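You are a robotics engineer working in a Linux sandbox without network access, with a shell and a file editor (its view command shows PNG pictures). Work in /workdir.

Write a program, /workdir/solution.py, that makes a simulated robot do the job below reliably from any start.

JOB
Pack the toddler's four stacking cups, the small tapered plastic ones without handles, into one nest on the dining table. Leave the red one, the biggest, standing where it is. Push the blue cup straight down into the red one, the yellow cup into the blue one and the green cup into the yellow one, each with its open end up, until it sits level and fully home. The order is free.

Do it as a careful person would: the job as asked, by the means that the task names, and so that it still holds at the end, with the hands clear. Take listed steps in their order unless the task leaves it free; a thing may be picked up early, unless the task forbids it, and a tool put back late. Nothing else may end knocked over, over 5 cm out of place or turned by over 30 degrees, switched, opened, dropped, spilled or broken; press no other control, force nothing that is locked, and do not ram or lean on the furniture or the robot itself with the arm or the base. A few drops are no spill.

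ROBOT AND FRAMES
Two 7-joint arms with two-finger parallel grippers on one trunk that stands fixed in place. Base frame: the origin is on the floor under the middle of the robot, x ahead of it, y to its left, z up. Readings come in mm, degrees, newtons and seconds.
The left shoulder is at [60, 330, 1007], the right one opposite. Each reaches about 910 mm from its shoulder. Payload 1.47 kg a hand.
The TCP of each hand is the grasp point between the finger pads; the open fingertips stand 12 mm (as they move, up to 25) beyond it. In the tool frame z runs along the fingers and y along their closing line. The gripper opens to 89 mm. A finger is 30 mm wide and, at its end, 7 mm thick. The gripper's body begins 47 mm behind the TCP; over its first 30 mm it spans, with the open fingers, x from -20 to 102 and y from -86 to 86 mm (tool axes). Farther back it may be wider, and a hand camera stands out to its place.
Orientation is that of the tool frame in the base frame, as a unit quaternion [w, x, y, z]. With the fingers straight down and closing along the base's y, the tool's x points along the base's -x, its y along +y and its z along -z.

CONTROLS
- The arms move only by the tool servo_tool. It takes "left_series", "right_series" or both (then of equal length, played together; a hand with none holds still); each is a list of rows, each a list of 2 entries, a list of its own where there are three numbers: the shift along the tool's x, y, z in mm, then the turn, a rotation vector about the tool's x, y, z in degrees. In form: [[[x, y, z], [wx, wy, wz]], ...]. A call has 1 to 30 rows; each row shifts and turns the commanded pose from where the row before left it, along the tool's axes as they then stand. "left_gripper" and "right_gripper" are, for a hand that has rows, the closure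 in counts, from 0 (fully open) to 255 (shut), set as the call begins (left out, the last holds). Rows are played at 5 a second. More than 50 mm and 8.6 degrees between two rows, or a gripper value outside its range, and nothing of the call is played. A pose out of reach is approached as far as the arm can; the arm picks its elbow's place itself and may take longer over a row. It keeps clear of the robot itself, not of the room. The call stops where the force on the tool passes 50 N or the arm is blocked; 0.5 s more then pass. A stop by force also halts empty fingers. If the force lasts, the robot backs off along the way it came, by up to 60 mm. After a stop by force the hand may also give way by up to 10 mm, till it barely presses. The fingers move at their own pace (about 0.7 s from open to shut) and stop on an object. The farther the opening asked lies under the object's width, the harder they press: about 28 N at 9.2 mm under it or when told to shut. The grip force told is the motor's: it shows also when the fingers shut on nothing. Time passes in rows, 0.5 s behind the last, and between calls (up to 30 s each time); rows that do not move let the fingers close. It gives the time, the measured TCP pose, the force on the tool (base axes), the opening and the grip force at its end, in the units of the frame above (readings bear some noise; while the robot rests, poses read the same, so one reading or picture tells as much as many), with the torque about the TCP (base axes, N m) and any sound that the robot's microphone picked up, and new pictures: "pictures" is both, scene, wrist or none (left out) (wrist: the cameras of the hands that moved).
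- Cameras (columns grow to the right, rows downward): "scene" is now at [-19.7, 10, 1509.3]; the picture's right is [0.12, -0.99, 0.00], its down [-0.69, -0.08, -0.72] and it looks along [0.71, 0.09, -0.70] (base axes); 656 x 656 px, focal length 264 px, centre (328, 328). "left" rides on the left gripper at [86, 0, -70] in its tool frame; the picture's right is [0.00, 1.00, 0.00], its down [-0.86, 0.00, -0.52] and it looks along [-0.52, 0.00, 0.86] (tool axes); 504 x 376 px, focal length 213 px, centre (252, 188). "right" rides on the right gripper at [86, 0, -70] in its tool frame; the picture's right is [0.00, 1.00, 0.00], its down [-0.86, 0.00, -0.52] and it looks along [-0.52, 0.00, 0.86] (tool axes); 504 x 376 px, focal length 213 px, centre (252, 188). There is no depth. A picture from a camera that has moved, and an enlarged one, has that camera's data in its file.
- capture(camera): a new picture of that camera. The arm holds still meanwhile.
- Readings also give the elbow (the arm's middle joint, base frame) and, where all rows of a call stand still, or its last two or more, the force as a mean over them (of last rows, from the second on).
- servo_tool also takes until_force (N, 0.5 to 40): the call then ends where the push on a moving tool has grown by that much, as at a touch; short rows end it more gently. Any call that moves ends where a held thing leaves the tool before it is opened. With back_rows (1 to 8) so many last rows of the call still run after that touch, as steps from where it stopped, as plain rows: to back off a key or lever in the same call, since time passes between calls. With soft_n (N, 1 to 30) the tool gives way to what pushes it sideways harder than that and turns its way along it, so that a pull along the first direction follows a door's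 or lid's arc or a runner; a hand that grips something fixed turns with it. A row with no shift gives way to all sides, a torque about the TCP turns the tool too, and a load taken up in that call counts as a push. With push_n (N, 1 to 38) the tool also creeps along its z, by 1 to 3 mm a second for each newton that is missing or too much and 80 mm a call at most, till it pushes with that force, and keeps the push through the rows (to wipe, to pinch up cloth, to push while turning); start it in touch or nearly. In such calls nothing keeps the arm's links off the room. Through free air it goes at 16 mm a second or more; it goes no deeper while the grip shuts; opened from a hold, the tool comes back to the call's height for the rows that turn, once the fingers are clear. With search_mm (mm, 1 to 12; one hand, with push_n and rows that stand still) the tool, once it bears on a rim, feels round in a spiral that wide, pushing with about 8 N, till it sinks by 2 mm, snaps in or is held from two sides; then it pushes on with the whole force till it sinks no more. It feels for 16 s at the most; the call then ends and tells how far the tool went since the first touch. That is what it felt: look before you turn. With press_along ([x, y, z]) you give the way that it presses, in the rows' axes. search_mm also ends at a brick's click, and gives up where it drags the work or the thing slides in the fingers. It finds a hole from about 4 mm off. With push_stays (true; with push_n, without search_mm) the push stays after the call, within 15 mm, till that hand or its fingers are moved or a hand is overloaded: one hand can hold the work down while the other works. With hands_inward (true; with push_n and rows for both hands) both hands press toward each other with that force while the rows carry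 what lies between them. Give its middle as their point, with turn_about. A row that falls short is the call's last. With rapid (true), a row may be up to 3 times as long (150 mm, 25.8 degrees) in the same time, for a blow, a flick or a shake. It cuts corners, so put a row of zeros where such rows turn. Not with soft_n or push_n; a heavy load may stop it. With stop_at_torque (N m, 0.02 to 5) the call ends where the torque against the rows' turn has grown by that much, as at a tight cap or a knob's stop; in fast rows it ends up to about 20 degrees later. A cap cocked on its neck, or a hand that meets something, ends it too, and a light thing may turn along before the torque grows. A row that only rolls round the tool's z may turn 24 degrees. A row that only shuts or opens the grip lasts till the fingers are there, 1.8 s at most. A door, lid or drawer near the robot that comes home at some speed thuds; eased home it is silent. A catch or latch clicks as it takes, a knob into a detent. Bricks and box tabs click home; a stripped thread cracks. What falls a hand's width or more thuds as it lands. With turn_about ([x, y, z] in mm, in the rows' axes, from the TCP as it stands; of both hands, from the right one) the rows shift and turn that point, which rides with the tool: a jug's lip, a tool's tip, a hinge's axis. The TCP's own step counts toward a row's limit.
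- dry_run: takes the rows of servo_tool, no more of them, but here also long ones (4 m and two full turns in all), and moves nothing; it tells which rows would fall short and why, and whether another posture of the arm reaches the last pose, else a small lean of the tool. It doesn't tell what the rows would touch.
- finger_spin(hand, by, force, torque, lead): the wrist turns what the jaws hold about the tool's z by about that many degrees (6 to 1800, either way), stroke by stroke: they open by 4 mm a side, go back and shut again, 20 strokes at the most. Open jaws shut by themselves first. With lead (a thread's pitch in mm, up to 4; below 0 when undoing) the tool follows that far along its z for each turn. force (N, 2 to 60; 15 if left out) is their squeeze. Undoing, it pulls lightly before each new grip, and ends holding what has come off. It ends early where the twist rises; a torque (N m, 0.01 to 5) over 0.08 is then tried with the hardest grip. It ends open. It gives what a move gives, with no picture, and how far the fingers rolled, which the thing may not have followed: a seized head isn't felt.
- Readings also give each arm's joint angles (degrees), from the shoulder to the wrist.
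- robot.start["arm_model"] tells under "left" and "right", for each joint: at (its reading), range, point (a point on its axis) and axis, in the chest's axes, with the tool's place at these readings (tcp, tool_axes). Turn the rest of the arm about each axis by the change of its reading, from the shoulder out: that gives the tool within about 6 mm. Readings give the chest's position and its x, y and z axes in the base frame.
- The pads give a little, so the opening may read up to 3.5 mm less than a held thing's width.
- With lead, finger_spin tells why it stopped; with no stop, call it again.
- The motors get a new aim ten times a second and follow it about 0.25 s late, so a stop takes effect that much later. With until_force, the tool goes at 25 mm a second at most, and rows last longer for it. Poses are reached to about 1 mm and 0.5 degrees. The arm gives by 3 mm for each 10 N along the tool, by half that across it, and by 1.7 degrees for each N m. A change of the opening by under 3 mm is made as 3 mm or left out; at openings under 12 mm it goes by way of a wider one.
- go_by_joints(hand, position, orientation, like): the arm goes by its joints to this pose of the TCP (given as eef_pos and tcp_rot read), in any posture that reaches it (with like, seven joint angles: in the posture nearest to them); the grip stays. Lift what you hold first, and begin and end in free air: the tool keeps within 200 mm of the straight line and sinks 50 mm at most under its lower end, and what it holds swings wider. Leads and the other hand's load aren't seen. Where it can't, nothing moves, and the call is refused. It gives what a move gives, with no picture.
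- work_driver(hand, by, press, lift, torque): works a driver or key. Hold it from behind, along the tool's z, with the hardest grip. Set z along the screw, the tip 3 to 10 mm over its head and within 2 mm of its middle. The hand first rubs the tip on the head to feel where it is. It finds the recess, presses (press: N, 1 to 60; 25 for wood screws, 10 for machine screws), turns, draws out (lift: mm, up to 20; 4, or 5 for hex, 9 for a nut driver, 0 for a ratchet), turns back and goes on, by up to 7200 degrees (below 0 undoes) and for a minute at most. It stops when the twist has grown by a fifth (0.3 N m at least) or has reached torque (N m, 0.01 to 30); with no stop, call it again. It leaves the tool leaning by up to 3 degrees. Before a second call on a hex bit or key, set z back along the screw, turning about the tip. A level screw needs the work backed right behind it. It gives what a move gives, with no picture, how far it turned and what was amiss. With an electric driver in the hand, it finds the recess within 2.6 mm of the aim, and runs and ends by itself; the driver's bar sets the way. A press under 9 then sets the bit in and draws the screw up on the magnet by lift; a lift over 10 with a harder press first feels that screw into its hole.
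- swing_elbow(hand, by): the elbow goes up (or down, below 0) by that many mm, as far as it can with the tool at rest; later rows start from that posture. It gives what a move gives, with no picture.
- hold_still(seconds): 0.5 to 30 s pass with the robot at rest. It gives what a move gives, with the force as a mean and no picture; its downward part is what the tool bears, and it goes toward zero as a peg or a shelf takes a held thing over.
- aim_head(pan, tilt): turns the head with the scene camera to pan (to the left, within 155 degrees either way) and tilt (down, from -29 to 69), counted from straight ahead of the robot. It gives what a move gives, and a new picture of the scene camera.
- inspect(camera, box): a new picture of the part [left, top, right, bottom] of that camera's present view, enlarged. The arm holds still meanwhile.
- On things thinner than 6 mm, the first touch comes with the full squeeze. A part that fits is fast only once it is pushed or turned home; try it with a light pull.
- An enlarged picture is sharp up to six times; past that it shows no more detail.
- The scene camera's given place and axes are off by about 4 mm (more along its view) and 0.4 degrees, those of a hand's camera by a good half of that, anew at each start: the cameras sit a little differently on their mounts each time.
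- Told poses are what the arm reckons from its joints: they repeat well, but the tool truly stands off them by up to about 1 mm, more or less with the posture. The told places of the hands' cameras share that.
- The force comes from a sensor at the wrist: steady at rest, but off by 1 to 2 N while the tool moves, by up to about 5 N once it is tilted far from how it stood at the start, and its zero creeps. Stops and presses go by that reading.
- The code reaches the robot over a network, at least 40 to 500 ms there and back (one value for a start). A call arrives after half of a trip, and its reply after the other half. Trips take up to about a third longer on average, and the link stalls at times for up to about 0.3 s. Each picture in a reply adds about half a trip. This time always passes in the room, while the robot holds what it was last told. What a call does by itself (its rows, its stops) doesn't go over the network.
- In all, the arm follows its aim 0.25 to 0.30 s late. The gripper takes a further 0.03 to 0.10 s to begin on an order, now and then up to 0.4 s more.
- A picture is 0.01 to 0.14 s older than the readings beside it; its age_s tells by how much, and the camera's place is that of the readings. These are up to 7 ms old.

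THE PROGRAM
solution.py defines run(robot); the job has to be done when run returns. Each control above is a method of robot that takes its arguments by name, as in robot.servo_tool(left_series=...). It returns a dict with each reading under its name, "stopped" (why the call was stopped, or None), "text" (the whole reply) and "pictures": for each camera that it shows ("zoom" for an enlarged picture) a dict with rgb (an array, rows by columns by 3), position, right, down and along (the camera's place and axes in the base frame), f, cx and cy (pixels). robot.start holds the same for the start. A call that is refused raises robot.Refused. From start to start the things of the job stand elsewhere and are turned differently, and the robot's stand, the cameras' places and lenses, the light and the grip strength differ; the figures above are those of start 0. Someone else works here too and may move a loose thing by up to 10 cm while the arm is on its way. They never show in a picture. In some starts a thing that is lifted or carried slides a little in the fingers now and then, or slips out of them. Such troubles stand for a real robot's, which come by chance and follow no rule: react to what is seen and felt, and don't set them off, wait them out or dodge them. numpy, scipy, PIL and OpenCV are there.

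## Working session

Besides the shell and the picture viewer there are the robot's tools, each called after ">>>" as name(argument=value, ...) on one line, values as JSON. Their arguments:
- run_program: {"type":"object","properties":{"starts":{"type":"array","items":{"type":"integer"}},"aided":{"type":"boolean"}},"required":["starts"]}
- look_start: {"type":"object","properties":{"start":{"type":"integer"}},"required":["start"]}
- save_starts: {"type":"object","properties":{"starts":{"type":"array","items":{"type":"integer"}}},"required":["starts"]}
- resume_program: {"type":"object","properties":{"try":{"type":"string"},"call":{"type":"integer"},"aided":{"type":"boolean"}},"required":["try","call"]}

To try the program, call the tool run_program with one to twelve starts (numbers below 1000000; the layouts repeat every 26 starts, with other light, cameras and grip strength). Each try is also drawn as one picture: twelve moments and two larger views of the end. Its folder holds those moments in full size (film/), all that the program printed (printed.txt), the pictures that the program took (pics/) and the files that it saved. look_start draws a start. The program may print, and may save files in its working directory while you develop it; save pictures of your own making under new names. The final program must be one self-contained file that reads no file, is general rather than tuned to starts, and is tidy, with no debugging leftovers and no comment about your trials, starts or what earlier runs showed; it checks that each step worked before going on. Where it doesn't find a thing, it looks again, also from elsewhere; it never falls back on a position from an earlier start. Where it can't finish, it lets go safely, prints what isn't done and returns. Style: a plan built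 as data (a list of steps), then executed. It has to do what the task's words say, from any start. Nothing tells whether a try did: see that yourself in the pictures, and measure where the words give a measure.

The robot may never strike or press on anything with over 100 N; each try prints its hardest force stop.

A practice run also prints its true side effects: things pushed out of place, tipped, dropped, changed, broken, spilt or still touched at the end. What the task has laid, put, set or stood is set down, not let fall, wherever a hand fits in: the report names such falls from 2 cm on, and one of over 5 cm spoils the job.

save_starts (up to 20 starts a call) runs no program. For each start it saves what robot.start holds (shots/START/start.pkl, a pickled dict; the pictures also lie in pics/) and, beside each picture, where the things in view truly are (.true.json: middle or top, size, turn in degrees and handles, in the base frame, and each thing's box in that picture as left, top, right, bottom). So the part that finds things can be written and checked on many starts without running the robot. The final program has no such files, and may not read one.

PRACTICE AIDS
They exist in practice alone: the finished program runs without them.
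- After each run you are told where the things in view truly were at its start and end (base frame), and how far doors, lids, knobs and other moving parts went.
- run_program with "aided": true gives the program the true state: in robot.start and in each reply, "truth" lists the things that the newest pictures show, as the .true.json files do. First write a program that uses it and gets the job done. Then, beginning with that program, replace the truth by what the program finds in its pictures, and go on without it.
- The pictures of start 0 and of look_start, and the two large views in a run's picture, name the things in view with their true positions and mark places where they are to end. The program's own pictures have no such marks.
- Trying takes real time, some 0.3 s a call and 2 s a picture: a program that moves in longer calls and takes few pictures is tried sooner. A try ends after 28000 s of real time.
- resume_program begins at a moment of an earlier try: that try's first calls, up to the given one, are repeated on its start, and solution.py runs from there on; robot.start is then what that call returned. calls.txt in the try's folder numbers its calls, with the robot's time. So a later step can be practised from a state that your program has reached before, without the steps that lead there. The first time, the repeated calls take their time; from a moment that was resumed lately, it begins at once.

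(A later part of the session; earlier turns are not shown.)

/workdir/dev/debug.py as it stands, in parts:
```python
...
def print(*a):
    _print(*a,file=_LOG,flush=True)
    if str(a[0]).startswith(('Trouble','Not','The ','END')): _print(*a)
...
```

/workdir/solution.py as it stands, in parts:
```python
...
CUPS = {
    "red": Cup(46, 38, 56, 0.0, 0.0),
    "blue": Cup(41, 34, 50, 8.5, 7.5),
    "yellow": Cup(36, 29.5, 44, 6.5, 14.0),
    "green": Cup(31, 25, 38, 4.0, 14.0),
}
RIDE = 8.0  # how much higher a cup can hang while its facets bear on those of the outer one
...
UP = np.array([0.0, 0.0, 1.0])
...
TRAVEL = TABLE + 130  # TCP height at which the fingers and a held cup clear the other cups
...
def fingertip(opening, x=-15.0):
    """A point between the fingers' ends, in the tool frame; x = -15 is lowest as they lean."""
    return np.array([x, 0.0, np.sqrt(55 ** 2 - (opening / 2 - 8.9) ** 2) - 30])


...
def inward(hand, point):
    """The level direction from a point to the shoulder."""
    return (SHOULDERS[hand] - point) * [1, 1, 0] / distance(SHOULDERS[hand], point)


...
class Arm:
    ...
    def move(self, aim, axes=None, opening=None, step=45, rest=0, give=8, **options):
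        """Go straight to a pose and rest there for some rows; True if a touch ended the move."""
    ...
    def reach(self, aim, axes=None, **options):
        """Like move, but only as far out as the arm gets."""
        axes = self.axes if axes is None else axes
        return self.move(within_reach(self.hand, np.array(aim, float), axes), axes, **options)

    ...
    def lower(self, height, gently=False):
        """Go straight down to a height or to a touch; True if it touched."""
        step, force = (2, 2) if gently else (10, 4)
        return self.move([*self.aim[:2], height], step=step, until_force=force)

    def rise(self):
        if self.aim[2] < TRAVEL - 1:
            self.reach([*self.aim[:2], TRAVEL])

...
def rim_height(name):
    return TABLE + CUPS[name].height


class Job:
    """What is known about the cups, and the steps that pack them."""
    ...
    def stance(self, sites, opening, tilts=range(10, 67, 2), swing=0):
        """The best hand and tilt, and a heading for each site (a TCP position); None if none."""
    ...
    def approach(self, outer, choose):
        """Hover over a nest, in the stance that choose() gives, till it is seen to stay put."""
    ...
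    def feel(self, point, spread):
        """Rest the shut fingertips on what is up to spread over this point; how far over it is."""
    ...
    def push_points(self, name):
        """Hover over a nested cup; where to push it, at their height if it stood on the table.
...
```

```bash
cd /workdir && for r in 019_start9 021_start9 027_start9 028_start9; do echo "=== $r"; sed -n '/^def rim/,$p' runs/$r/solution.py | cut -c1-200 | head -45; head -30 runs/$r/printed.txt | cut -c1-200; done | head -220
```

```text
=== 019_start9
def rim(T,k):
    c=np.array(T[k]['centre']); c[2]=T[k]['foot_top_z'][1]; return c
def upd(robot,T): T.update(truth(robot.capture(camera='left')))
def nest(robot,b,h,T,k,o,want):
    c=rim(T,k); r=rim(T,o)
    off=np.array([-4,0,tipd(D[k])-8])
    tilt=pick_tilt(h,[c,c+[0,0,80],r,r+[0,0,80]],off); print('tilt',tilt)
    hd=head_to(h,c); R=lean(hd,tilt); p=c-R@off
    b.joints(h,p+[0,0,120],R)
    b.move(h,p+[0,0,40],R,grip=0,pictures='wrist')
    T.update(truth(b.last)); c[:2]=T[k]['centre'][:2]; p=c-R@off
    b.move(h,p+[0,0,40],R)
    b.move(h,p,R,step=10,until_force=6)
    b.move(h,p,R,grip=counts(D[k]-9),hold=4)
    b.move(h,p+[0,0,90],R)
    hd=head_to(h,r); R=lean(hd,tilt); p=r-R@off
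    b.move(h,p+[0,0,80],R,pictures='wrist')
    T.update(truth(b.last)); r[:2]=T[o]['centre'][:2]
    da=(want-(T[k]['yaw']-T[o]['yaw'])+11.25)%22.5-11.25
    R=lean(hd+np.radians(da),tilt); p=r-R@off
    b.move(h,p+[0,0,80],R)
    b.move(h,p+[0,0,25],R,step=15)
    b.move(h,p+[0,0,0],R,step=2,until_force=2)
    p,_=b.pose(h)
    b.move(h,p+[0,0,1],R,grip=counts(D[k]+6),hold=4)
    b.move(h,p+[0,0,50],R,pictures='wrist')
    T.update(truth(b.last)); return state(T,k,o)
def state(T,k,o):
    hh=T[k]['foot_top_z'][0]-T[o]['foot_top_z'][0]
    print('STATE',k,'rel',(T[k]['yaw']-T[o]['yaw'])%360,'mod',(T[k]['yaw']-T[o]['yaw'])%22.5,'h',hh,T[k]['centre'],T[k]['foot_top_z'],'tilt',T[k]['tilt'],'outer',T[o]['centre'],T[o]['yaw'])
    return hh
def corner(R,w): return R@np.array([-15,0,tipd(w)])
def regrip(robot,b,h,T,k,o,want,tilt):
    r=rim(T,o); r[:2]=T[k]['centre'][:2]
    hd=head_to(h,r); R=lean(hd,tilt); wo=min(88.7,D[k]+6.7)
    p=r-corner(R,wo)
    b.move(h,p+[0,0,25],R,grip=counts(wo),hold=2)
    b.move(h,p+[0,0,-5],R,step=2,until_force=2)
    z=(b.pose(h)[0]+corner(R,wo))[2]; print('outer rim felt',z,'true',r[2]); r[2]=z+0.7
    p=r-corner(R,D[k]-3)
    b.move(h,p,R)
    b.move(h,p,R,grip=counts(D[k]-9),hold=4)
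    b.move(h,p+[0,0,9],R,pictures='wrist'); T.update(truth(b.last)); state(T,k,o)
    da=(want-(T[k]['yaw']-T[o]['yaw'])+11.25)%22.5-11.25
    R=lean(hd+np.radians(da),tilt); p=r-corner(R,D[k]-3)
tilt 23
left t 3.5 aim [763.  -39.5 927.6] at [763.2, -39.5, 928.0] F [0.0, 0.3, 0.5] T [-0.06, -0.01, -0.04] w 88.8 gf 0.0 J [35.5, 59.9, -19.9, 42.0, 20.0, 57.3, -6.6] stop None
left t 4.6 aim [763.  -39.5 847.6] at [762.8, -39.9, 849.4] F [0.3, 0.3, 1.0] T [-0.04, 0.05, -0.05] w 88.8 gf 0.0 J [36.5, 62.1, -18.3, 50.9, 20.8, 46.2, -8.5] stop None
left t 5.7 aim [729.  -35.5 847.6] at [729.4, -35.5, 848.4] F [0.3, 0.3, 0.4] T [-0.07, 0.02, -0.06] w 88.8 gf 0.1 J [39.0, 52.3, -16.0, 68.6, 18.0, 38.1, -8.3] stop None
left t 8.0 aim [729.  -35.5 807.6] at [728.6, -35.7, 807.1] F [0.1, 0.2, 0.3] T [-0.05, -0.01, -0.04] w 88.8 gf 0.1 J [38.5, 55.8, -14.7, 69.1, 18.6, 34.1, -8.8] stop None
left t 9.9 aim [729.  -35.5 807.6] at [728.5, -35.8, 807.1] F [0.0, 0.1, 0.4] T [-0.04, -0.01, -0.03] w 72.9 gf 0.2 J [38.5, 55.8, -14.8, 69.1, 18.6, 34.1, -8.8] stop None
left t 11.6 aim [729.  -35.5 897.6] at [728.9, -35.5, 897.3] F [0.1, 0.1, 0.2] T [-0.04, -0.01, -0.03] w 72.9 gf 0.1 J [38.7, 48.9, -16.1, 66.1, 16.0, 44.0, -6.9] stop None
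left t 13.7 aim [617.  154.7 893.6] at [616.8, 154.9, 893.5] F [0.1, 0.1, 0.3] T [-0.05, -0.01, -0.03] w 72.9 gf 0.1 J [41.8, 15.2, -24.5, 121.0, 14.4, 22.6, -10.4] stop None
left t 14.7 aim [617.1 154.7 893.6] at [617.1, 154.5, 893.7] F [0.3, 0.3, 0.3] T [-0.07, 0.02, -0.05] w 72.9 gf 0.1 J [43.9, 15.5, -26.5, 121.0, 12.1, 22.6, -4.7] stop None
left t 16.2 aim [617.1 154.7 838.6] at [617.4, 155.1, 838.4] F [0.3, 0.3, 0.5] T [-0.07, 0.03, -0.05] w 72.9 gf 0.0 J [39.3, 21.9, -20.8, 122.3, 18.5, 15.0, -9.7] stop None
left t 18.3 aim [617.1 154.7 813.6] at [617.5, 155.0, 827.9] F [0.3, 0.1, 1.0] T [-0.09, 0.02, -0.04] w 72.9 gf 0.1 J [38.2, 23.1, -19.4, 122.4, 19.6, 13.6, -10.6] stop stopped in row 7 (left hand): t
     ["stopped in row 7 (left hand): the force on the tool changed by as much as was asked; the commanded pose now lies on the row's line, as far along as the tool got"]
left t 20.0 aim [617.5 155.  828.9] at [616.9, 154.8, 828.8] F [0.2, 0.2, 0.4] T [-0.06, 0.01, -0.04] w 88.1 gf 0.0 J [38.8, 23.0, -20.0, 122.4, 19.3, 13.7, -9.7] stop None
left t 21.1 aim [617.5 155.  877.9] at [616.6, 155.5, 877.3] F [0.1, 0.3, 0.3] T [-0.08, 0.01, -0.05] w 88.1 gf 0.0 J [42.6, 17.1, -24.9, 121.7, 13.4, 20.2, -5.3] stop None
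STATE blue rel 64.0 mod 19.0 h 0.0 [705.0, -24.0, 775.0] [750.0, 800.0] tilt 0 outer [616.0, 155.0, 778.0] -82.0
tilt 10
left t 23.3 aim [764.2 225.7 924.4] at [764.4, 225.9, 923.9] F [0.0, 0.5, 0.3] T [-0.09, -0.01, -0.03] w 88.1 gf 0.0 J [8.4, 44.8, -0.1, 62.0, 0.2, 63.2, -0.3] stop None
left t 24.5 aim [764.2 225.7 844.4] at [764.3, 225.5, 844.4] F [0.3, 0.1, -0.4] T [-0.03, 0.02, -0.02] w 88.1 gf 0.1 J [8.5, 48.3, -0.1, 69.0, 0.2, 52.6, -0.3] stop None
left t 25.5 aim [764.2 225.7 844.4] at [764.3, 225.5, 844.5] F [0.2, 0.3, 0.2] T [-0.07, 0.03, -0.02] w 88.1 gf 0.1 J [8.5, 48.3, -0.1, 69.0, 0.2, 52.5, -0.3] stop None
left t 27.8 aim [764.2 225.7 804.4] at [764.4, 225.5, 804.4] F [0.1, 0.2, 0.3] T [-0.06, 0.01, -0.01] w 88.1 gf 0.1 J [8.5, 51.4, -0.1, 70.4, 0.2, 48.1, -0.3] stop None
left t 29.9 aim [764.2 225.7 804.4] at [764.3, 225.5, 804.6] F [0.1, 0.2, 0.3] T [-0.05, 0.02, -0.01] w 68.8 gf 21.6 J [8.5, 51.4, -0.1, 70.4, 0.2, 48.1, -0.3] stop None
left t 31.4 aim [764.2 225.7 894.4] at [764.5, 225.8, 895.1] F [0.2, 0.1, 0.2] T [-0.03, 0.02, -0.02] w 68.5 gf 21.4 J [8.4, 45.6, -0.1, 65.3, 0.1, 58.9, -0.2] stop None
left t 33.6 aim [707.  -25.1 890.4] at [707.0, -25.0, 890.5] F [0.0, -0.7, 0.0] T [0.09, -0.01, 0.01] w 67.0 gf 15.4 J [26.2, 54.6, 5.2, 50.5, -4.6, 65.0, 1.8] stop None
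left t 34.8 aim [706.7 -25.4 890.4] at [706.5, -25.6, 889.8] F [-0.1, 0.2, -0.2] T [-0.04, -0.04, 0.0] w 67.0 gf 15.8 J [24.7, 55.0, 7.7, 50.2, -5.0, 65.3, -8.7] stop None
left t 36.3 aim [706.7 -25.4 835.4] at [706.8, -25.3, 835.6] F [-0.1, 0.2, 0.2] T [-0.03, -0.03, -0.01] w 67.0 gf 16.0 J [24.4, 57.1, 7.5, 55.3, -5.3, 57.9, -8.5] stop None
left t 38.8 aim [706.7 -25.4 810.4] at [706.7, -25.5, 821.7] F [0.0, 0.3, 0.5] T [-0.04, -0.02, 0.0] w 67.0 gf 15.8 J [24.4, 58.1, 7.5, 55.9, -5.3, 56.5, -8.5] stop stopped in row 9 (left hand): the f
     ["stopped in row 9 (left hand): the force on the tool changed by as much as was asked; the commanded pose now lies on the row's line, as far along as the tool got"]
left t 40.5 aim [706.7 -25.5 822.7] at [706.6, -25.4, 822.7] F [-0.2, 0.2, 0.2] T [-0.04, -0.05, -0.01] w 78.1 gf 0.0 J [24.5, 58.0, 7.3, 55.9, -5.3, 56.6, -8.0] stop None
left t 41.6 aim [706.7 -25.5 871.7] at [706.8, -25.8, 871.5] F [0.1, 0.3, 0.3] T [-0.05, -0.01, -0.01] w 78.1 gf 0.0 J [24.7, 55.6, 7.5, 52.0, -5.0, 62.8, -8.1] stop None
STATE yellow rel 227.0 mod 2.0 h 8.0 [704.0, -23.0, 783.0] [758.0, 807.0] tilt 3 outer [705.0, -24.0, 775.0] -18.0
=== 021_start9
def rim(T,k):
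    c=np.array(T[k]['centre']); c[2]=T[k]['foot_top_z'][1]; return c
def upd(robot,T): T.update(truth(robot.capture(camera='left')))
def nest(robot,b,h,T,k,o,want):
    c=rim(T,k); r=rim(T,o)
    off=np.array([-4,0,tipd(D[k])-8])
    tilt=pick_tilt(h,[c,c+[0,0,80],r,r+[0,0,80]],off); print('tilt',tilt)
    hd=head_to(h,c); R=lean(hd,tilt); p=c-R@off
    b.joints(h,p+[0,0,120],R)
    for i in range(5):
        b.move(h,p+[0,0,40],R,grip=0,pictures='wrist',hold=3)
        T.update(truth(b.last)); d=np.hypot(*(c[:2]-T[k]['centre'][:2])); c[:2]=T[k]['centre'][:2]; p=c-R@off
        if d<1.5: break
        tilt=pick_tilt(h,[c,c+[0,0,80],r,r+[0,0,80]],off); hd=head_to(h,c); R=lean(hd,tilt); p=c-R@off
    b.move(h,p,R,step=10,until_force=6)
    b.move(h,p,R,grip=counts(D[k]-9),hold=4)
    assert b.last[h+'_grasp_force']>10
    b.move(h,p+[0,0,80],R)
    hd=head_to(h,r); R=lean(hd,tilt); p=r-R@off
    b.move(h,p+[0,0,80],R,pictures='wrist')
    T.update(truth(b.last)); r[:2]=T[o]['centre'][:2]
    da=(want-(T[k]['yaw']-T[o]['yaw'])+11.25)%22.5-11.25
    R=lean(hd+np.radians(da),tilt); p=r-R@off
    b.move(h,p+[0,0,80],R)
    b.move(h,p+[0,0,25],R,step=15)
    b.move(h,p+[0,0,0],R,step=2,until_force=2)
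    p,_=b.pose(h)
    b.move(h,p+[0,0,1],R,grip=counts(D[k]+6),hold=4)
    b.move(h,p+[0,0,50],R,pictures='wrist')
    T.update(truth(b.last)); return state(T,k,o)
def state(T,k,o):
    hh=T[k]['foot_top_z'][0]-T[o]['foot_top_z'][0]
    print('STATE',k,'rel',(T[k]['yaw']-T[o]['yaw'])%360,'mod',(T[k]['yaw']-T[o]['yaw'])%22.5,'h',hh,T[k]['centre'],T[k]['foot_top_z'],'tilt',T[k]['tilt'],'outer',T[o]['centre'],T[o]['yaw'])
    assert -1<hh<40 and np.hypot(*(np.array(T[k]['centre'])-T[o]['centre'])[:2])<8
    return hh
def corner(R,w): return R@np.array([-15,0,tipd(w)])
def regrip(robot,b,h,T,k,o,want,tilt):
    r=rim(T,o); r[:2]=T[k]['centre'][:2]
    hd=head_to(h,r); R=lean(hd,tilt); wo=min(88.7,D[k]+6.7)
    p=r-corner(R,wo)
    b.move(h,p+[0,0,25],R,grip=counts(wo),hold=2)
    r[2]+=0.7
    p=r-corner(R,D[k]-3)
    b.move(h,p,R,step=3,until_force=3)
    b.move(h,p,R,grip=counts(D[k]-9),hold=4)
tilt 23
left t 3.5 aim [763.  -39.5 927.6] at [762.9, -40.6, 928.3] F [-0.3, -0.3, 0.7] T [0.0, -0.05, 0.0] w 88.8 gf 0.0 J [35.4, 59.8, -19.5, 42.1, 19.6, 57.2, -6.5] stop None
left t 5.2 aim [763.  -39.5 847.6] at [763.2, -39.2, 847.6] F [0.0, 0.1, 0.4] T [-0.03, -0.02, -0.03] w 88.8 gf 0.0 J [36.2, 62.4, -18.0, 50.4, 20.3, 46.5, -8.2] stop None
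left t 7.5 aim [763.  -39.5 807.6] at [762.7, -39.4, 807.6] F [0.0, 0.1, 0.5] T [-0.03, -0.01, -0.02] w 88.8 gf 0.1 J [36.0, 65.4, -17.0, 51.6, 20.7, 42.3, -8.6] stop None
left t 9.4 aim [763.  -39.5 807.6] at [762.7, -39.5, 807.9] F [0.0, 0.1, 0.6] T [-0.03, -0.01, -0.01] w 80.7 gf 27.9 J [36.1, 65.3, -17.0, 51.6, 20.6, 42.3, -8.6] stop None
left t 10.7 aim [763.  -39.5 887.6] at [763.1, -39.0, 887.3] F [-0.5, 0.1, -0.2] T [-0.05, -0.11, -0.01] w 80.7 gf 28.2 J [35.6, 60.2, -17.6, 47.8, 18.7, 51.1, -7.0] stop None
left t 13.6 aim [617.  154.7 893.6] at [617.2, 154.5, 893.7] F [0.2, 0.3, 0.1] T [-0.07, 0.01, -0.04] w 80.7 gf 26.9 J [42.2, 15.3, -25.0, 120.8, 15.4, 23.0, -11.3] stop None
left t 15.3 aim [617.  154.6 893.6] at [617.3, 154.6, 893.2] F [0.0, 0.2, 0.0] T [-0.04, -0.02, -0.02] w 80.7 gf 27.1 J [38.5, 15.1, -21.6, 120.4, 19.0, 23.8, -21.0] stop None
left t 16.8 aim [617.  154.6 838.6] at [617.3, 154.6, 838.3] F [-0.1, 0.2, 0.1] T [-0.06, -0.04, -0.03] w 80.7 gf 27.4 J [34.3, 21.4, -16.1, 121.6, 26.1, 16.5, -26.9] stop None
left t 19.1 aim [617.  154.6 813.6] at [617.1, 154.3, 825.9] F [0.4, 0.3, 0.5] T [-0.06, 0.01, -0.04] w 80.7 gf 27.5 J [33.1, 22.9, -14.5, 121.6, 27.6, 14.8, -28.3] stop stopped in row 8 (left hand): 
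     ["stopped in row 8 (left hand): the force on the tool changed by as much as was asked; the commanded pose now lies on the row's line, as far along as the tool got"]
left t 20.9 aim [617.1 154.3 826.9] at [616.7, 155.3, 826.9] F [0.1, 0.2, 0.3] T [-0.05, 0.0, -0.03] w 88.4 gf 0.1 J [32.8, 22.6, -14.1, 122.1, 27.7, 14.2, -29.1] stop None
left t 22.1 aim [617.1 154.3 875.9] at [615.9, 155.5, 875.6] F [0.2, 0.3, 0.4] T [-0.06, 0.01, -0.04] w 88.4 gf 0.0 J [36.5, 16.6, -19.2, 121.7, 20.9, 20.5, -23.2] stop None
STATE blue rel 68.0 mod 0.5 h 16.0 [616.0, 155.0, 791.0] [766.0, 816.0] tilt 1 outer [616.0, 155.0, 778.0] -82.0
left t 23.7 aim [622.7 152.9 848.9] at [622.1, 153.7, 849.1] F [0.2, 0.6, 0.5] T [-0.1, 0.01, -0.08] w 88.4 gf 0.0 J [34.7, 20.1, -14.2, 125.8, 29.0, 5.2, -23.4] stop None
left t 26.0 aim [620.9 153.4 827.8] at [620.9, 154.2, 827.4] F [0.2, 0.3, 0.6] T [-0.08, 0.03, -0.07] w 88.4 gf 0.2 J [30.4, 22.7, -9.1, 125.9, 31.8, 1.9, -26.3] stop None
left t 27.9 aim [620.9 153.4 827.8] at [620.8, 154.0, 827.7] F [0.2, 0.4, 0.7] T [-0.09, 0.02, -0.07] w 81.8 gf 27.6 J [30.5, 22.7, -9.2, 125.9, 31.8, 1.9, -26.3] stop None
left t 28.8 aim [620.9 153.4 836.8] at [620.3, 154.3, 836.6] F [0.2, 0.3, 0.2] T [-0.07, 0.02, -0.06] w 81.8 gf 28.4 J [32.2, 21.4, -11.3, 126.2, 30.6, 3.2, -25.1] stop None
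STATE blue rel 68.0 mod 0.5 h 25.0 [616.0, 156.0, 800.0] [775.0, 825.0] tilt 1 outer [616.0, 156.0, 778.0] -82.0
left t 31.4 aim [620.9 153.4 836.8] at [620.4, 154.3, 836.6] F [0.2, 0.2, 0.2] T [-0.06, 0.01, -0.06] w 81.8 gf 26.9 J [32.2, 21.4, -11.2, 126.2, 30.6, 3.2, -25.1] stop None
STATE blue rel 68.0 mod 0.5 h 25.0 [616.0, 156.0, 800.0] [775.0, 825.0] tilt 1 outer [616.0, 156.0, 778.0] -82.0
left t 32.8 aim [621.1 154.4 836.8] at [620.6, 154.6, 836.9] F [0.2, 0.5, 0.2] T [-0.11, 0.03, -0.09] w 81.8 gf 27.7 J [50.3, 24.3, -29.1, 126.2, 26.5, 3.7, -6.6] stop None
left t 34.5 aim [621.1 154.4 827.8] at [621.5, 155.2, 827.7] F [0.3, 0.5, 0.4] T [-0.11, 0.06, -0.09] w 81.8 gf 27.8 J [48.1, 25.4, -26.7, 126.0, 27.4, 2.5, -7.6] stop None
left t 36.4 aim [621.1 154.4 827.8] at [621.5, 155.4, 827.5] F [0.4, 0.6, 0.6] T [-0.12, 0.05, -0.09] w 88.8 gf 0.2 J [48.1, 25.4, -26.6, 126.0, 27.4, 2.4, -7.6] stop None
left t 38.0 aim [621.1 154.4 857.8] at [621.6, 154.2, 857.6] F [0.3, 0.6, 0.5] T [-0.12, 0.04, -0.09] w 88.8 gf 0.0 J [53.8, 22.0, -33.4, 126.0, 24.1, 6.8, -4.7] stop None
STATE blue rel 80.0 mod 12.5 h 9.0 [617.0, 156.0, 784.0] [759.0, 809.0] tilt 0 outer [617.0, 156.0, 778.0] -82.0
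tilt 10
left t 40.4 aim [764.2 225.7 924.4] at [764.3, 225.6, 924.3] F [0.1, 0.2, 0.0] T [-0.05, -0.01, -0.01] w 88.8 gf 0.0 J [8.5, 44.9, -0.1, 61.5, 0.1, 63.6, 0.0] stop None
left t 42.1 aim [764.2 225.7 844.4] at [764.3, 224.6, 844.4] F [0.1, 0.3, 0.1] T [-0.06, 0.0, -0.02] w 88.8 gf 0.1 J [8.6, 48.6, -0.1, 68.5, 0.0, 53.0, 0.1] stop None
left t 44.5 aim [764.2 225.7 804.4] at [764.7, 224.6, 804.1] F [0.1, 0.3, 0.1] T [-0.05, 0.0, -0.02] w 88.8 gf 0.0 J [8.5, 51.8, 0.0, 69.7, 0.0, 48.6, 0.1] stop None
=== 027_start9
def rim(T,k):
    c=np.array(T[k]['centre']); c[2]=T[k]['foot_top_z'][1]; return c
def upd(robot,T): T.update(truth(robot.capture(camera='left')))
def nest(robot,b,h,T,k,o,want):
    c=rim(T,k); r=rim(T,o)
    off=np.array([-4,0,tipd(D[k])-8])
    tilt=pick_tilt(h,[c,c+[0,0,80],r,r+[0,0,80]],off); print('tilt',tilt)
    hd=head_to(h,c); R=lean(hd,tilt); p=c-R@off
    b.joints(h,p+[0,0,120],R)
    for i in range(5):
        b.move(h,p+[0,0,40],R,grip=0,pictures='wrist',hold=3)
        T.update(truth(b.last)); d=np.hypot(*(c[:2]-T[k]['centre'][:2])); c[:2]=T[k]['centre'][:2]; p=c-R@off
        if d<1.5: break
        tilt=pick_tilt(h,[c,c+[0,0,80],r,r+[0,0,80]],off); hd=head_to(h,c); R=lean(hd,tilt); p=c-R@off
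    b.move(h,p,R,step=10,until_force=6)
    b.move(h,p,R,grip=counts(D[k]-9),hold=4)
    assert b.last[h+'_grasp_force']>10
    b.move(h,p+[0,0,80],R)
    hd=head_to(h,r); R=lean(hd,tilt); p=r-R@off
    b.move(h,p+[0,0,80],R,pictures='wrist')
    T.update(truth(b.last)); r[:2]=T[o]['centre'][:2]
    da=(want-(T[k]['yaw']-T[o]['yaw'])+11.25)%22.5-11.25
    R=lean(hd+np.radians(da),tilt); p=r-R@off
    b.move(h,p+[0,0,80],R)
    b.move(h,p+[0,0,25],R,step=15)
    b.move(h,p+[0,0,0],R,step=2,until_force=2)
    p,_=b.pose(h)
    b.move(h,p+[0,0,1],R,grip=counts(D[k]+6),hold=4)
    b.move(h,p+[0,0,50],R,pictures='wrist')
    T.update(truth(b.last)); return state(T,k,o)
def state(T,k,o):
    hh=T[k]['foot_top_z'][0]-T[o]['foot_top_z'][0]
    print('STATE',k,'rel',(T[k]['yaw']-T[o]['yaw'])%360,'mod',(T[k]['yaw']-T[o]['yaw'])%22.5,'h',hh,T[k]['centre'],T[k]['foot_top_z'],'tilt',T[k]['tilt'],'outer',T[o]['centre'],T[o]['yaw'])
    assert -1<hh<40 and np.hypot(*(np.array(T[k]['centre'])-T[o]['centre'])[:2])<8
    return hh
def corner(R,w): return R@np.array([-15,0,tipd(w)])
def regrip(robot,b,h,T,k,o,want,tilt):
    r=rim(T,o); r[:2]=T[k]['centre'][:2]
    hd=head_to(h,r); R=lean(hd,tilt); wo=min(88.7,D[k]+6.7)
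    p=r-corner(R,wo)
    b.move(h,p+[0,0,25],R,grip=counts(wo),hold=2)
    r[2]+=0.7
    p=r-corner(R,D[k]-3)
    b.move(h,p,R,step=3,until_force=3)
    b.move(h,p,R,grip=counts(D[k]-9),hold=4)
    [('blue', [615.0, 155.0, 784.0], -3.0), ('red', [615.0, 155.0, 778.0], -83.0), ('yellow', [615.0, 155.0, 787.0], -128.0), ('green', [615.0, 155.0, 788.0], -73.0)]
left t 77.5 aim [615.  155.  850.8] at [614.4, 154.8, 851.5] F [0.2, 0.1, 0.4] T [-0.03, 0.02, 0.0] w 20.4 gf 0.1 J [19.3, 28.1, -2.1, 98.6, 1.4, 53.3, -1.4] stop None
left t 79.8 aim [615.  155.  810.8] at [614.7, 154.6, 811.5] F [0.2, -0.1, 2.5] T [-0.02, -0.03, 0.0] w 19.6 gf 0.1 J [19.1, 31.7, -1.9, 100.0, 1.5, 48.2, -1.4] stop None
left t 81.7 aim [615.  155.  810.8] at [614.1, 154.4, 810.6] F [-0.3, 0.3, 0.0] T [-0.05, 0.01, 0.0] w 49.6 gf 0.2 J [19.2, 31.7, -1.9, 100.3, 1.6, 48.0, -1.4] stop None
left t 83.1 aim [615.  155.  820.8] at [614.3, 154.6, 820.9] F [-0.2, 0.2, 1.9] T [-0.01, -0.01, -0.03] w 50.3 gf 0.1 J [19.2, 30.7, -1.9, 100.0, 1.5, 49.2, -1.4] stop None
    [('blue', [614.0, 155.0, 784.0], -8.0), ('red', [614.0, 155.0, 778.0], -88.0), ('yellow', [614.0, 155.0, 786.0], -133.0), ('green', [614.0, 155.0, 788.0], -78.0)]
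left t 87.1 aim [615.  155.  820.8] at [614.3, 154.6, 820.9] F [0.4, 0.1, 2.6] T [-0.01, 0.0, -0.01] w 50.3 gf 0.0 J [19.2, 30.7, -1.9, 100.0, 1.5, 49.2, -1.4] stop None
    [('blue', [614.0, 155.0, 784.0], -8.0), ('red', [614.0, 155.0, 778.0], -88.0), ('yellow', [614.0, 155.0, 786.0], -133.0), ('green', [614.0, 155.0, 788.0], -78.0)]
left t 88.1 aim [615.  155.  820.8] at [614.1, 154.6, 820.6] F [-0.1, 0.3, 2.8] T [0.0, 0.0, 0.01] w 50.3 gf 0.0 J [18.1, 30.7, -0.7, 100.0, 0.6, 49.2, -7.4] stop None
    [('blue', [614.0, 155.0, 784.0], -14.0), ('red', [614.0, 155.0, 778.0], -94.0), ('yellow', [614.0, 155.0, 786.0], -139.0), ('green', [614.0, 155.0, 788.0], -84.0)]
left t 90.2 aim [615.  155.  813.8] at [616.5, 154.0, 820.9] F [-1.9, 0.9, 11.8] T [-0.04, 0.01, 0.02] w 48.1 gf 0.8 J [18.1, 31.0, -0.7, 99.6, 0.5, 49.0, -7.5] stop None
    [('blue', [616.0, 155.0, 783.0], -14.0), ('red', [616.0, 155.0, 778.0], -94.0), ('yellow', [616.0, 155.0, 786.0], -139.0), ('green', [616.0, 155.0, 787.0], -84.0)]
left t 92.2 aim [615.  155.  813.8] at [618.0, 155.3, 823.1] F [-0.8, 2.2, 14.0] T [0.32, -0.11, 0.03] w 20.4 gf 1.0 J [18.4, 30.8, -1.0, 99.5, 0.0, 49.1, -7.2] stop None
Traceback (most recent call last):
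  File "solution.py", line 194, in run
    b.move(h,p+[0,0,3],R2,grip=counts(w-25),hold=2,pictures='wrist'); T.update(truth(b.last)); allst(T)
    ~~~~~~^^^^^^^^^^^^^^^^^^^^^^^^^^^^^^^^^^^^^^^^^^^^^^^^^^^^^^^^^^
  File "solution.py", line 36, in move
```

```bash
cd /workdir && cp -r src old/src_080 && cat > dev/exp_press.py <<'E'

# ======== EXPERIMENT
def _truth(robot):
    r=robot.capture(camera='left')
    T={{92:'red',82:'blue',72:'yellow',62:'green'}.get(int(round(max(t['size'])))):t for t in r['truth'] if t['name']=='stacking cup'}
    return T
def _show(robot,tag):
    T=_truth(robot)
    print(tag,' '.join(f"{str(n)[0]}{t['centre']}y{t['yaw']}T{t['tilt']}z{t['foot_top_z']}" for n,t in T.items() if n in('red','blue')))
    return T
def run(robot):
    job=Job(robot); arm=job.arm
    T=_show(robot,'start')
    job.nests={'red':list(CUPS)}; job.places={'red':np.array(T['red']['centre'][:2],float)}
    for w in (66,60,66):
        job.approach('red', lambda: job.stance([(*job.places['red'], rim_height('blue') + 20)], w))
        print('tilt',np.degrees(np.arccos(-arm.axes[2,2])),job.places)
        point=np.array([*job.places['red'],rim_height('blue')+8.5])
        tcp=point-arm.axes@fingertip(w,-17*abs(arm.axes[2,0]))
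        tcp[2]=point[2]-(arm.axes@fingertip(w))[2]
        arm.reach([*tcp[:2],arm.aim[2]],opening=w,rest=3)
        arm.lower(tcp[2]+11)
        for k in range(4):
            t=arm.lower(tcp[2]-4,gently=True); print('felt',t,round(arm.tcp[2]-tcp[2],2),arm.opening,arm.force)
            start=arm.aim
            arm.move(start+2*UP,rest=2)
            way=0.28*inward(arm.hand,start)-UP
            t=arm.move(start+(10+1.3*25)*way,step=1.8,give=60,until_force=25)
            print('   pressed',t,arm.tcp,arm.opening,arm.squeeze,arm.force,arm.reply['stopped'][:22] if t else '')
            arm.move(start+4*UP,step=5,give=60)
            _show(robot,'   true')
        arm.rise()
E
cat src/*.py dev/exp_press.py > solution.py
```

```text
(no output)
```

>>> resume_program(try="082_start201", call=99, aided=true)

```text
start 201: the program crashed; ended at 217 s after 26 calls; force stops 0; side effects: none; picture: runs/083_start201/film.png
truly, at the start (base frame, mm): stacking cup middle [677.0, -33.0, 775.0], turned 174.0 degrees; stacking cup middle [904.0, 75.0, 778.0], turned 149.0 degrees; stacking cup middle [556.0, 83.0, 772.0], turned 3.0 degrees; stacking cup middle [598.0, 197.0, 769.0], turned -174.0 degrees
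truly, at the end (base frame, mm): stacking cup middle [908.0, 88.0, 786.0], turned -171.0 degrees; stacking cup middle [908.0, 88.0, 778.0], turned 149.0 degrees; stacking cup middle [908.0, 88.0, 789.0], turned 19.0 degrees; stacking cup middle [908.0, 88.0, 790.0], turned -171.0 degrees; salt shaker middle [1050.0, 0.0, 794.0], turned -90.0 degrees; lunch box lid middle [1080.0, 198.0, 804.0], turned to -0.0 degrees (shut 0.0, open 130.0); lunch box middle [1080.0, 200.0, 775.0], turned 0.0 degrees; pepper mill middle [1150.0, -30.0, 840.0], turned -90.0 degrees; mug middle [912.0, -254.0, 798.0], turned -50.0 degrees; empty seltzer can middle [1050.0, -300.0, 811.0], turned -90.0 degrees
truly, parts that move: lunch box lid turns from 0 (shut) to 130 (open) degrees: -0 at the start, -0 to -0 on the way, -0 at the end
start b[904.0, 74.0, 787.0]y-169.0T1z[762.0, 812.0] r[904.0, 74.0, 778.0]y150.0T0z[750.0, 806.0]
tilt 60.00000000000001 {'red': array([903.59926178,  74.15143382])}
felt True 2.99 66.7 [-0.5 -0.2  1.9]
   pressed True [892.7  74.1 832.9] 66.0 0.1 [-0.8 -0.6  3.5] stopped in row 23 (lef
   true b[906.0, 78.0, 786.0]y-169.0T0z[761.0, 811.0] r[906.0, 78.0, 778.0]y150.0T0z[750.0, 806.0]
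felt True 2.09 66.0 [-0.6 -0.2  2.1]
   pressed True [894.6  74.9 829.3] 66.0 0.2 [-1.2 -0.9  4. ] stopped in row 25 (lef
   true b[908.0, 83.0, 786.0]y-169.0T1z[761.0, 812.0] r[908.0, 83.0, 778.0]y151.0T0z[750.0, 806.0]
felt True -1.31 65.5 [-0.7 -0.3  2.1]
   pressed True [896.1  77.3 827.5] 66.5 2.0 [-1.3 -0.3  4.3] stopped in row 22 (lef
   true b[909.0, 85.0, 786.0]y-170.0T1z[761.0, 812.0] r[908.0, 85.0, 778.0]y150.0T0z[750.0, 806.0]
felt True -3.11 66.0 [-0.8 -0.2  2.5]
   pressed True [896.6  76.6 825.1] 66.0 0.8 [-0.4 -0.3  4.9] stopped in row 23 (lef
   true b[908.0, 88.0, 786.0]y-171.0T1z[760.0, 812.0] r[908.0, 88.0, 778.0]y149.0T0z[750.0, 806.0]
Traceback (most recent call last):
  File "solution.py", line 1207, in run
    arm.rise()
    ~~~~~~~~^^
  File "solution.py", line 447, in rise
    self.reach([*self.aim[:2], TRAVEL])
    ~~~~~~~~~~^^^^^^^^^^^^^^^^^^^^^^^^^
  File "solution.py", line 427, in reach
    return self.move(within_reach(self.hand, np.array(aim, float), axes), axes, **options)
           ~~~~~~~~~^^^^^^^^^^^^^^^^^^^^^^^^^^^^^^^^^^^^^^^^^^^^^^^^^^^^^^^^^^^^^^^^^^^^^^
  File "solution.py", line 413, in move
    self.arrive(aim, axes, 0 if too_far else give)
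    ~~~~~~~~~~~^^^^^^^^^^^^^^^^^^^^^^^^^^^^^^^^^^^
  File "solution.py", line 421, in arrive
    raise Trouble(f"the {self.hand} arm didn't arrive: {stopped or 'it fell short'}")
<run_path>.Trouble: the left arm didn't arrive: it fell short
```

```bash
cd /workdir && cat > dev/exp_press.py <<'E'

# ======== EXPERIMENT
def _truth(robot):
    r=robot.capture(camera='left')
    T={{92:'red',82:'blue',72:'yellow',62:'green'}.get(int(round(max(t['size'])))):t for t in r['truth'] if t['name']=='stacking cup'}
    return T
def _show(robot,tag):
    T=_truth(robot); t=T.get('red') or T.get('blue')
    print(tag,f"{t['centre']} y{t['yaw']} T{t['tilt']} z{t['foot_top_z']}")
    return T
def run(robot):
    job=Job(robot); arm=job.arm
    T=_show(robot,'start')
    job.nests={'red':list(CUPS)}; job.places={'red':np.array(T['red']['centre'][:2],float)}
    for r,lean in ((36.5,0),(33,0),(36.5,0.2),(33,0.2)):
        points,push=job.push_points('blue')
        print('== r',r,'lean',lean,'tilt',round(np.degrees(np.arccos(-arm.axes[2,2]))),job.places['red'].round(1))
        middle=np.mean(points,0)
        for p in points:
            out=(p-middle)/np.linalg.norm(p-middle); point=middle+r*out+8.5*UP
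            arm.reach(arm.aim,opening=0,rest=3)
            h=job.feel(point,RIDE)
            start=arm.aim
            way=0.28*inward(arm.hand,start)-UP-lean*out
            print(' side',out.round(1)[:2],'felt',round(h,1),arm.tcp)
            for d in (10,17,24):
                arm.move(start+d*way,step=1.8,give=60)
                _show(robot,f'     d{d} F{arm.force} lat {arm.force@out:.1f} tcp{(arm.tcp-start).round(1)}')
            arm.move(start+4*UP,step=5,give=60)
            _show(robot,'     after')
            arm.move(arm.aim+12*UP,give=60)
        arm.move([*(job.places['red']+20*inward('left',arm.aim)[:2]),TRAVEL],give=60)
E
cat src/*.py dev/exp_press.py > solution.py
```

```text
(no output)
```

>>> resume_program(try="082_start193", call=145, aided=true)

```text
start 193: the program ran to its end; ended at 453 s after 113 calls; force stops 0; side effects: none; picture: runs/084_start193/film.png
truly, at the start (base frame, mm): stacking cup middle [598.0, 137.0, 775.0], turned 10.0 degrees; stacking cup middle [855.0, 6.0, 778.0], turned 135.0 degrees; stacking cup middle [725.0, 132.0, 772.0], turned -49.0 degrees; stacking cup middle [829.0, 150.0, 769.0], turned 72.0 degrees
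truly, at the end (base frame, mm): stacking cup middle [846.0, 8.0, 783.0], turned 11.0 degrees; stacking cup middle [846.0, 8.0, 778.0], turned 136.0 degrees; stacking cup middle [846.0, 8.0, 786.0], turned -44.0 degrees; stacking cup middle [846.0, 8.0, 787.0], turned 36.0 degrees; mug middle [912.0, -154.0, 798.0], turned -50.0 degrees; salt shaker middle [1050.0, 100.0, 794.0], turned -90.0 degrees; empty seltzer can middle [1050.0, -200.0, 811.0], turned -90.0 degrees; pepper mill middle [1150.0, 70.0, 840.0], turned -90.0 degrees; lunch box lid middle [1080.0, 298.0, 804.0], turned to -0.0 degrees (shut 0.0, open 130.0); baby bib middle [1205.0, -122.0, 751.0], its own corners [[1056.0, -59.0, 751.0], [1114.0, -249.0, 751.0], [1341.0, -179.0, 751.0], [1283.0, 10.0, 751.0]], 100% lying open
truly, parts that move: lunch box lid turns from 0 (shut) to 130 (open) degrees: -0 at the start, -0 to -0 on the way, -0 at the end
t -0.4 [831.4 -21.2 834.8]
     d10 F[ 0.4 -0.1  7.6] lat -0.1 tcp[-0.8  0.1 -0.5] [853.0, 6.0, 778.0] y136.0 T0 z[750.0, 806.0]
     d17 F[-0.4  0.1 12.6] lat 0.1 tcp[-1.3  0.2 -0.9] [852.0, 6.0, 778.0] y136.0 T0 z[750.0, 806.0]
     d24 F[ 1.5 -1.  17.5] lat 0.4 tcp[-1.8  0.2 -0.9] [852.0, 6.0, 778.0] y136.0 T1 z[750.0, 806.0]
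     after [852.0, 6.0, 778.0] y135.0 T0 z[750.0, 806.0]
 side [0.4 0.9] felt -0.3 [856.7  39.9 834.9]
     d10 F[ 0.3 -0.4  7.5] lat -0.3 tcp[-0.4  0.5 -0.5] [852.0, 7.0, 778.0] y135.0 T0 z[750.0, 806.0]
     d17 F[ 0.6 -0.1 12.6] lat 0.1 tcp[-0.7  0.3 -1. ] [852.0, 7.0, 778.0] y135.0 T0 z[750.0, 806.0]
     d24 F[ 0.3 -0.1 17.9] lat 0.0 tcp[-1.1  0.6 -1.2] [852.0, 7.0, 778.0] y135.0 T1 z[749.0, 806.0]
     after [851.0, 7.0, 778.0] y135.0 T0 z[750.0, 806.0]
== r 36.5 lean 0.2 tilt 46 [850.5   6.7]
 side [-0.4 -0.9] felt -0.6 [828.9 -23.7 834.6]
     d10 F[-0.3 -1.9  7. ] lat 1.9 tcp[-0.6  0.3 -0.2] [851.0, 7.0, 778.0] y136.0 T0 z[750.0, 806.0]
     d17 F[-0.8 -1.7 12.5] lat 1.9 tcp[-0.8  1.1 -0.7] [851.0, 8.0, 778.0] y136.0 T0 z[750.0, 806.0]
     d24 F[-0.9 -2.7 17.4] lat 2.8 tcp[-0.9  2.1 -0.9] [851.0, 8.0, 778.0] y136.0 T0 z[750.0, 806.0]
     after [851.0, 9.0, 778.0] y136.0 T0 z[750.0, 806.0]
 side [0.4 0.9] felt -0.5 [856.1  43.8 834.7]
     d10 F[0.7 1.5 7.5] lat 1.7 tcp[-0.8 -0.2 -0.2] [850.0, 9.0, 778.0] y136.0 T0 z[750.0, 806.0]
     d17 F[ 2.2  0.4 12.2] lat 1.2 tcp[-1.3 -1.2 -0.8] [850.0, 7.0, 778.0] y136.0 T0 z[750.0, 806.0]
     d24 F[ 1.7  0.1 16.4] lat 0.7 tcp[-2.2 -1.9 -0.8] [850.0, 6.0, 778.0] y136.0 T1 z[749.0, 807.0]
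     after [850.0, 8.0, 778.0] y136.0 T0 z[750.0, 806.0]
== r 33 lean 0.2 tilt 44 [849.    7.8]
 side [-0.4 -0.9] felt -0.3 [828.8 -19.8 835.1]
     d10 F[-0.5 -1.9  8.4] lat 1.9 tcp[-1.1  0.7 -0.7] [849.0, 8.0, 778.0] y136.0 T0 z[750.0, 806.0]
     d17 F[-0.8 -2.2 13.1] lat 2.3 tcp[-1.2  1.5 -0.8] [849.0, 9.0, 778.0] y136.0 T0 z[750.0, 806.0]
     d24 F[-0.7 -3.  18.2] lat 3.0 tcp[-1.7  2.4 -1.3] [849.0, 10.0, 778.0] y136.0 T0 z[750.0, 806.0]
     after [848.0, 10.0, 778.0] y136.0 T0 z[750.0, 806.0]
 side [0.4 0.9] felt -0.4 [853.4  42.9 835. ]
     d10 F[0.5 1.7 8.1] lat 1.8 tcp[-1.2 -0.4 -0.7] [848.0, 10.0, 778.0] y136.0 T0 z[750.0, 806.0]
     d17 F[ 0.9  1.9 13.9] lat 2.1 tcp[-1.9 -0.9 -1.1] [847.0, 8.0, 778.0] y136.0 T0 z[750.0, 806.0]
     d24 F[ 3.1  0.8 17.2] lat 1.9 tcp[-3.1 -2.7 -1. ] [846.0, 7.0, 778.0] y136.0 T0 z[749.0, 806.0]
     after [846.0, 8.0, 778.0] y136.0 T0 z[750.0, 806.0]
```

```bash
cd /workdir && head -16 runs/084_start193/printed.txt
```

```text
start [855.0, 7.0, 778.0] y136.0 T0 z[750.0, 806.0]
== r 36.5 lean 0 tilt 46 [854.3   6.4]
 side [-0.4 -0.9] felt -0.2 [832.4 -24.6 835. ]
     d10 F[ 0.3 -0.3  7.5] lat 0.2 tcp[-1.3  0.  -0.6] [854.0, 6.0, 778.0] y136.0 T0 z[750.0, 806.0]
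     d17 F[ 0.  -0.6 12.9] lat 0.6 tcp[-1.8  0.1 -1. ] [854.0, 6.0, 778.0] y136.0 T1 z[750.0, 806.0]
     d24 F[ 1.2 -0.5 18.4] lat 0.0 tcp[-2.5  0.1 -1.3] [854.0, 6.0, 778.0] y136.0 T1 z[750.0, 807.0]
     after [854.0, 6.0, 778.0] y135.0 T0 z[750.0, 806.0]
 side [0.4 0.9] felt -0.3 [859.9  43.8 834.9]
     d10 F[ 0.3 -0.3  7.3] lat -0.2 tcp[-0.8  0.3 -0.6] [854.0, 6.0, 778.0] y135.0 T0 z[750.0, 806.0]
     d17 F[ 1.1  0.2 12.3] lat 0.6 tcp[-1.3  0.5 -0.9] [854.0, 6.0, 778.0] y135.0 T0 z[750.0, 806.0]
     d24 F[ 0.6  0.  17.4] lat 0.2 tcp[-1.6  0.9 -1.1] [853.0, 7.0, 778.0] y135.0 T1 z[749.0, 807.0]
     after [853.0, 6.0, 778.0] y136.0 T0 z[750.0, 806.0]
== r 33 lean 0 tilt 46 [852.5   6.2]
 side [-0.4 -0.9] felt -0.4 [831.4 -21.2 834.8]
     d10 F[ 0.4 -0.1  7.6] lat -0.1 tcp[-0.8  0.1 -0.5] [853.0, 6.0, 778.0] y136.0 T0 z[750.0, 806.0]
     d17 F[-0.4  0.1 12.6] lat 0.1 tcp[-1.3  0.2 -0.9] [852.0, 6.0, 778.0] y136.0 T0 z[750.0, 806.0]
```

```bash
cd /workdir && cat > dev/exp_press2.py <<'E'

# ======== EXPERIMENT
LEAN,SHIFT=0.0,0.0
def _truth(robot):
    r=robot.capture(camera='left')
    T={{92:'red',82:'blue',72:'yellow',62:'green'}.get(int(round(max(t['size'])))):t for t in r['truth'] if t['name']=='stacking cup'}
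    return T
def _show(robot,tag):
    T=_truth(robot)
    print(tag,' '.join(f"{str(n)[0]}{t['centre']}T{t['tilt']}z{t['foot_top_z'][1]}" for n,t in T.items() if n in('red','blue')))
    return T
def run(robot):
    job=Job(robot); arm=job.arm
    T=_show(robot,'start'); print(arm.tcp,arm.reply['left_joint angles'],np.degrees(np.arccos(-arm.axes[2,2])),arm.force)
    c=np.array(T['red']['centre']); tip=arm.tcp+arm.axes@fingertip(0)
    side=arm.axes[:,1]; print('r',(tip-c)@side,'along',(tip-c)@np.cross(side,UP),'z',tip[2]); out=side*np.sign((tip-c)@side)
    start=arm.aim-2*UP-SHIFT*out
    if SHIFT: arm.move(start+2*UP,rest=2)
    way=0.28*inward(arm.hand,start)-UP-LEAN*out
    for d in (5,10,14,18,22,26):
        arm.move(start+d*way,step=1.8,give=60)
        _show(robot,f'  d{d} F{arm.force} lat {arm.force@out:.1f} tcp{(arm.tcp-start).round(1)}')
    arm.move(start+4*UP,step=5,give=60)
    _show(robot,'  after')
E
cat src/*.py dev/exp_press2.py > solution.py
```

```text
(no output)
```

>>> resume_program(try="081_start193", call=197, aided=true)

```text
start 193: the program ran to its end; ended at 415 s after 15 calls; force stops 0; side effects: none; picture: runs/085_start193/film.png
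truly, at the start (base frame, mm): stacking cup middle [598.0, 137.0, 775.0], turned 10.0 degrees; stacking cup middle [855.0, 6.0, 778.0], turned 135.0 degrees; stacking cup middle [725.0, 132.0, 772.0], turned -49.0 degrees; stacking cup middle [829.0, 150.0, 769.0], turned 72.0 degrees
truly, at the end (base frame, mm): stacking cup middle [831.0, -13.0, 783.0], turned 7.0 degrees; stacking cup middle [831.0, -13.0, 778.0], turned 132.0 degrees; stacking cup middle [831.0, -13.0, 785.0], turned -48.0 degrees; stacking cup middle [831.0, -13.0, 787.0], turned 52.0 degrees; mug middle [912.0, -154.0, 798.0], turned -50.0 degrees; salt shaker middle [1050.0, 100.0, 794.0], turned -90.0 degrees; empty seltzer can middle [1050.0, -200.0, 811.0], turned -90.0 degrees; pepper mill middle [1150.0, 70.0, 840.0], turned -90.0 degrees; baby bib middle [1205.0, -122.0, 751.0], its own corners [[1056.0, -59.0, 751.0], [1114.0, -249.0, 751.0], [1341.0, -179.0, 751.0], [1283.0, 10.0, 751.0]], 100% lying open; lunch box lid middle [1080.0, 298.0, 804.0], turned to -0.0 degrees (shut 0.0, open 130.0); lunch box middle [1080.0, 300.0, 775.0], turned 0.0 degrees
truly, parts that move: lunch box lid turns from 0 (shut) to 130 (open) degrees: -0 at the start, -0 to -0 on the way, -0 at the end
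start b[852.0, 0.0, 783.0]T0z808.0 r[852.0, 0.0, 778.0]T0z806.0
[834.  -18.7 836.5] [21.6, 66.3, 2.3, 59.1, -21.0, 5.0, 19.4] 49.84522804723621 [-0.5  0.   0.1]
r 23.85338207568858 along 0.7470971508972674 z 809.3816702081282
  d5 F[-0.5 -0.4  2.9] lat 0.5 tcp[-1.3 -0.3 -2.5] b[852.0, -1.0, 783.0]T0z808.0 r[852.0, -1.0, 778.0]T0z806.0
  d10 F[0.6 0.  5.3] lat -0.2 tcp[-1.5  0.  -3.2] b[852.0, 0.0, 783.0]T0z808.0 r[852.0, 0.0, 778.0]T0z806.0
  d14 F[-0.6  0.6  8.5] lat -0.4 tcp[-1.7 -0.1 -4.2] b[852.0, 0.0, 783.0]T0z808.0 r[852.0, 0.0, 778.0]T0z806.0
  d18 F[ 0.7 -0.2 10.8] lat -0.1 tcp[-2.1  0.2 -4.8] b[852.0, 0.0, 783.0]T0z808.0 r[852.0, 0.0, 778.0]T0z806.0
  d22 F[-0.6 -0.1  0.2] lat 0.3 tcp[ -6.4   1.9 -23.8] b[833.0, -14.0, 783.0]T0z807.0 r[833.0, -14.0, 778.0]T0z806.0
  d26 F[-0.3  0.   1.8] lat 0.1 tcp[ -7.1   2.9 -26.8] b[832.0, -13.0, 783.0]T0z808.0 r[832.0, -13.0, 778.0]T0z806.0
  after b[831.0, -13.0, 783.0]T0z808.0 r[831.0, -13.0, 778.0]T0z806.0
```

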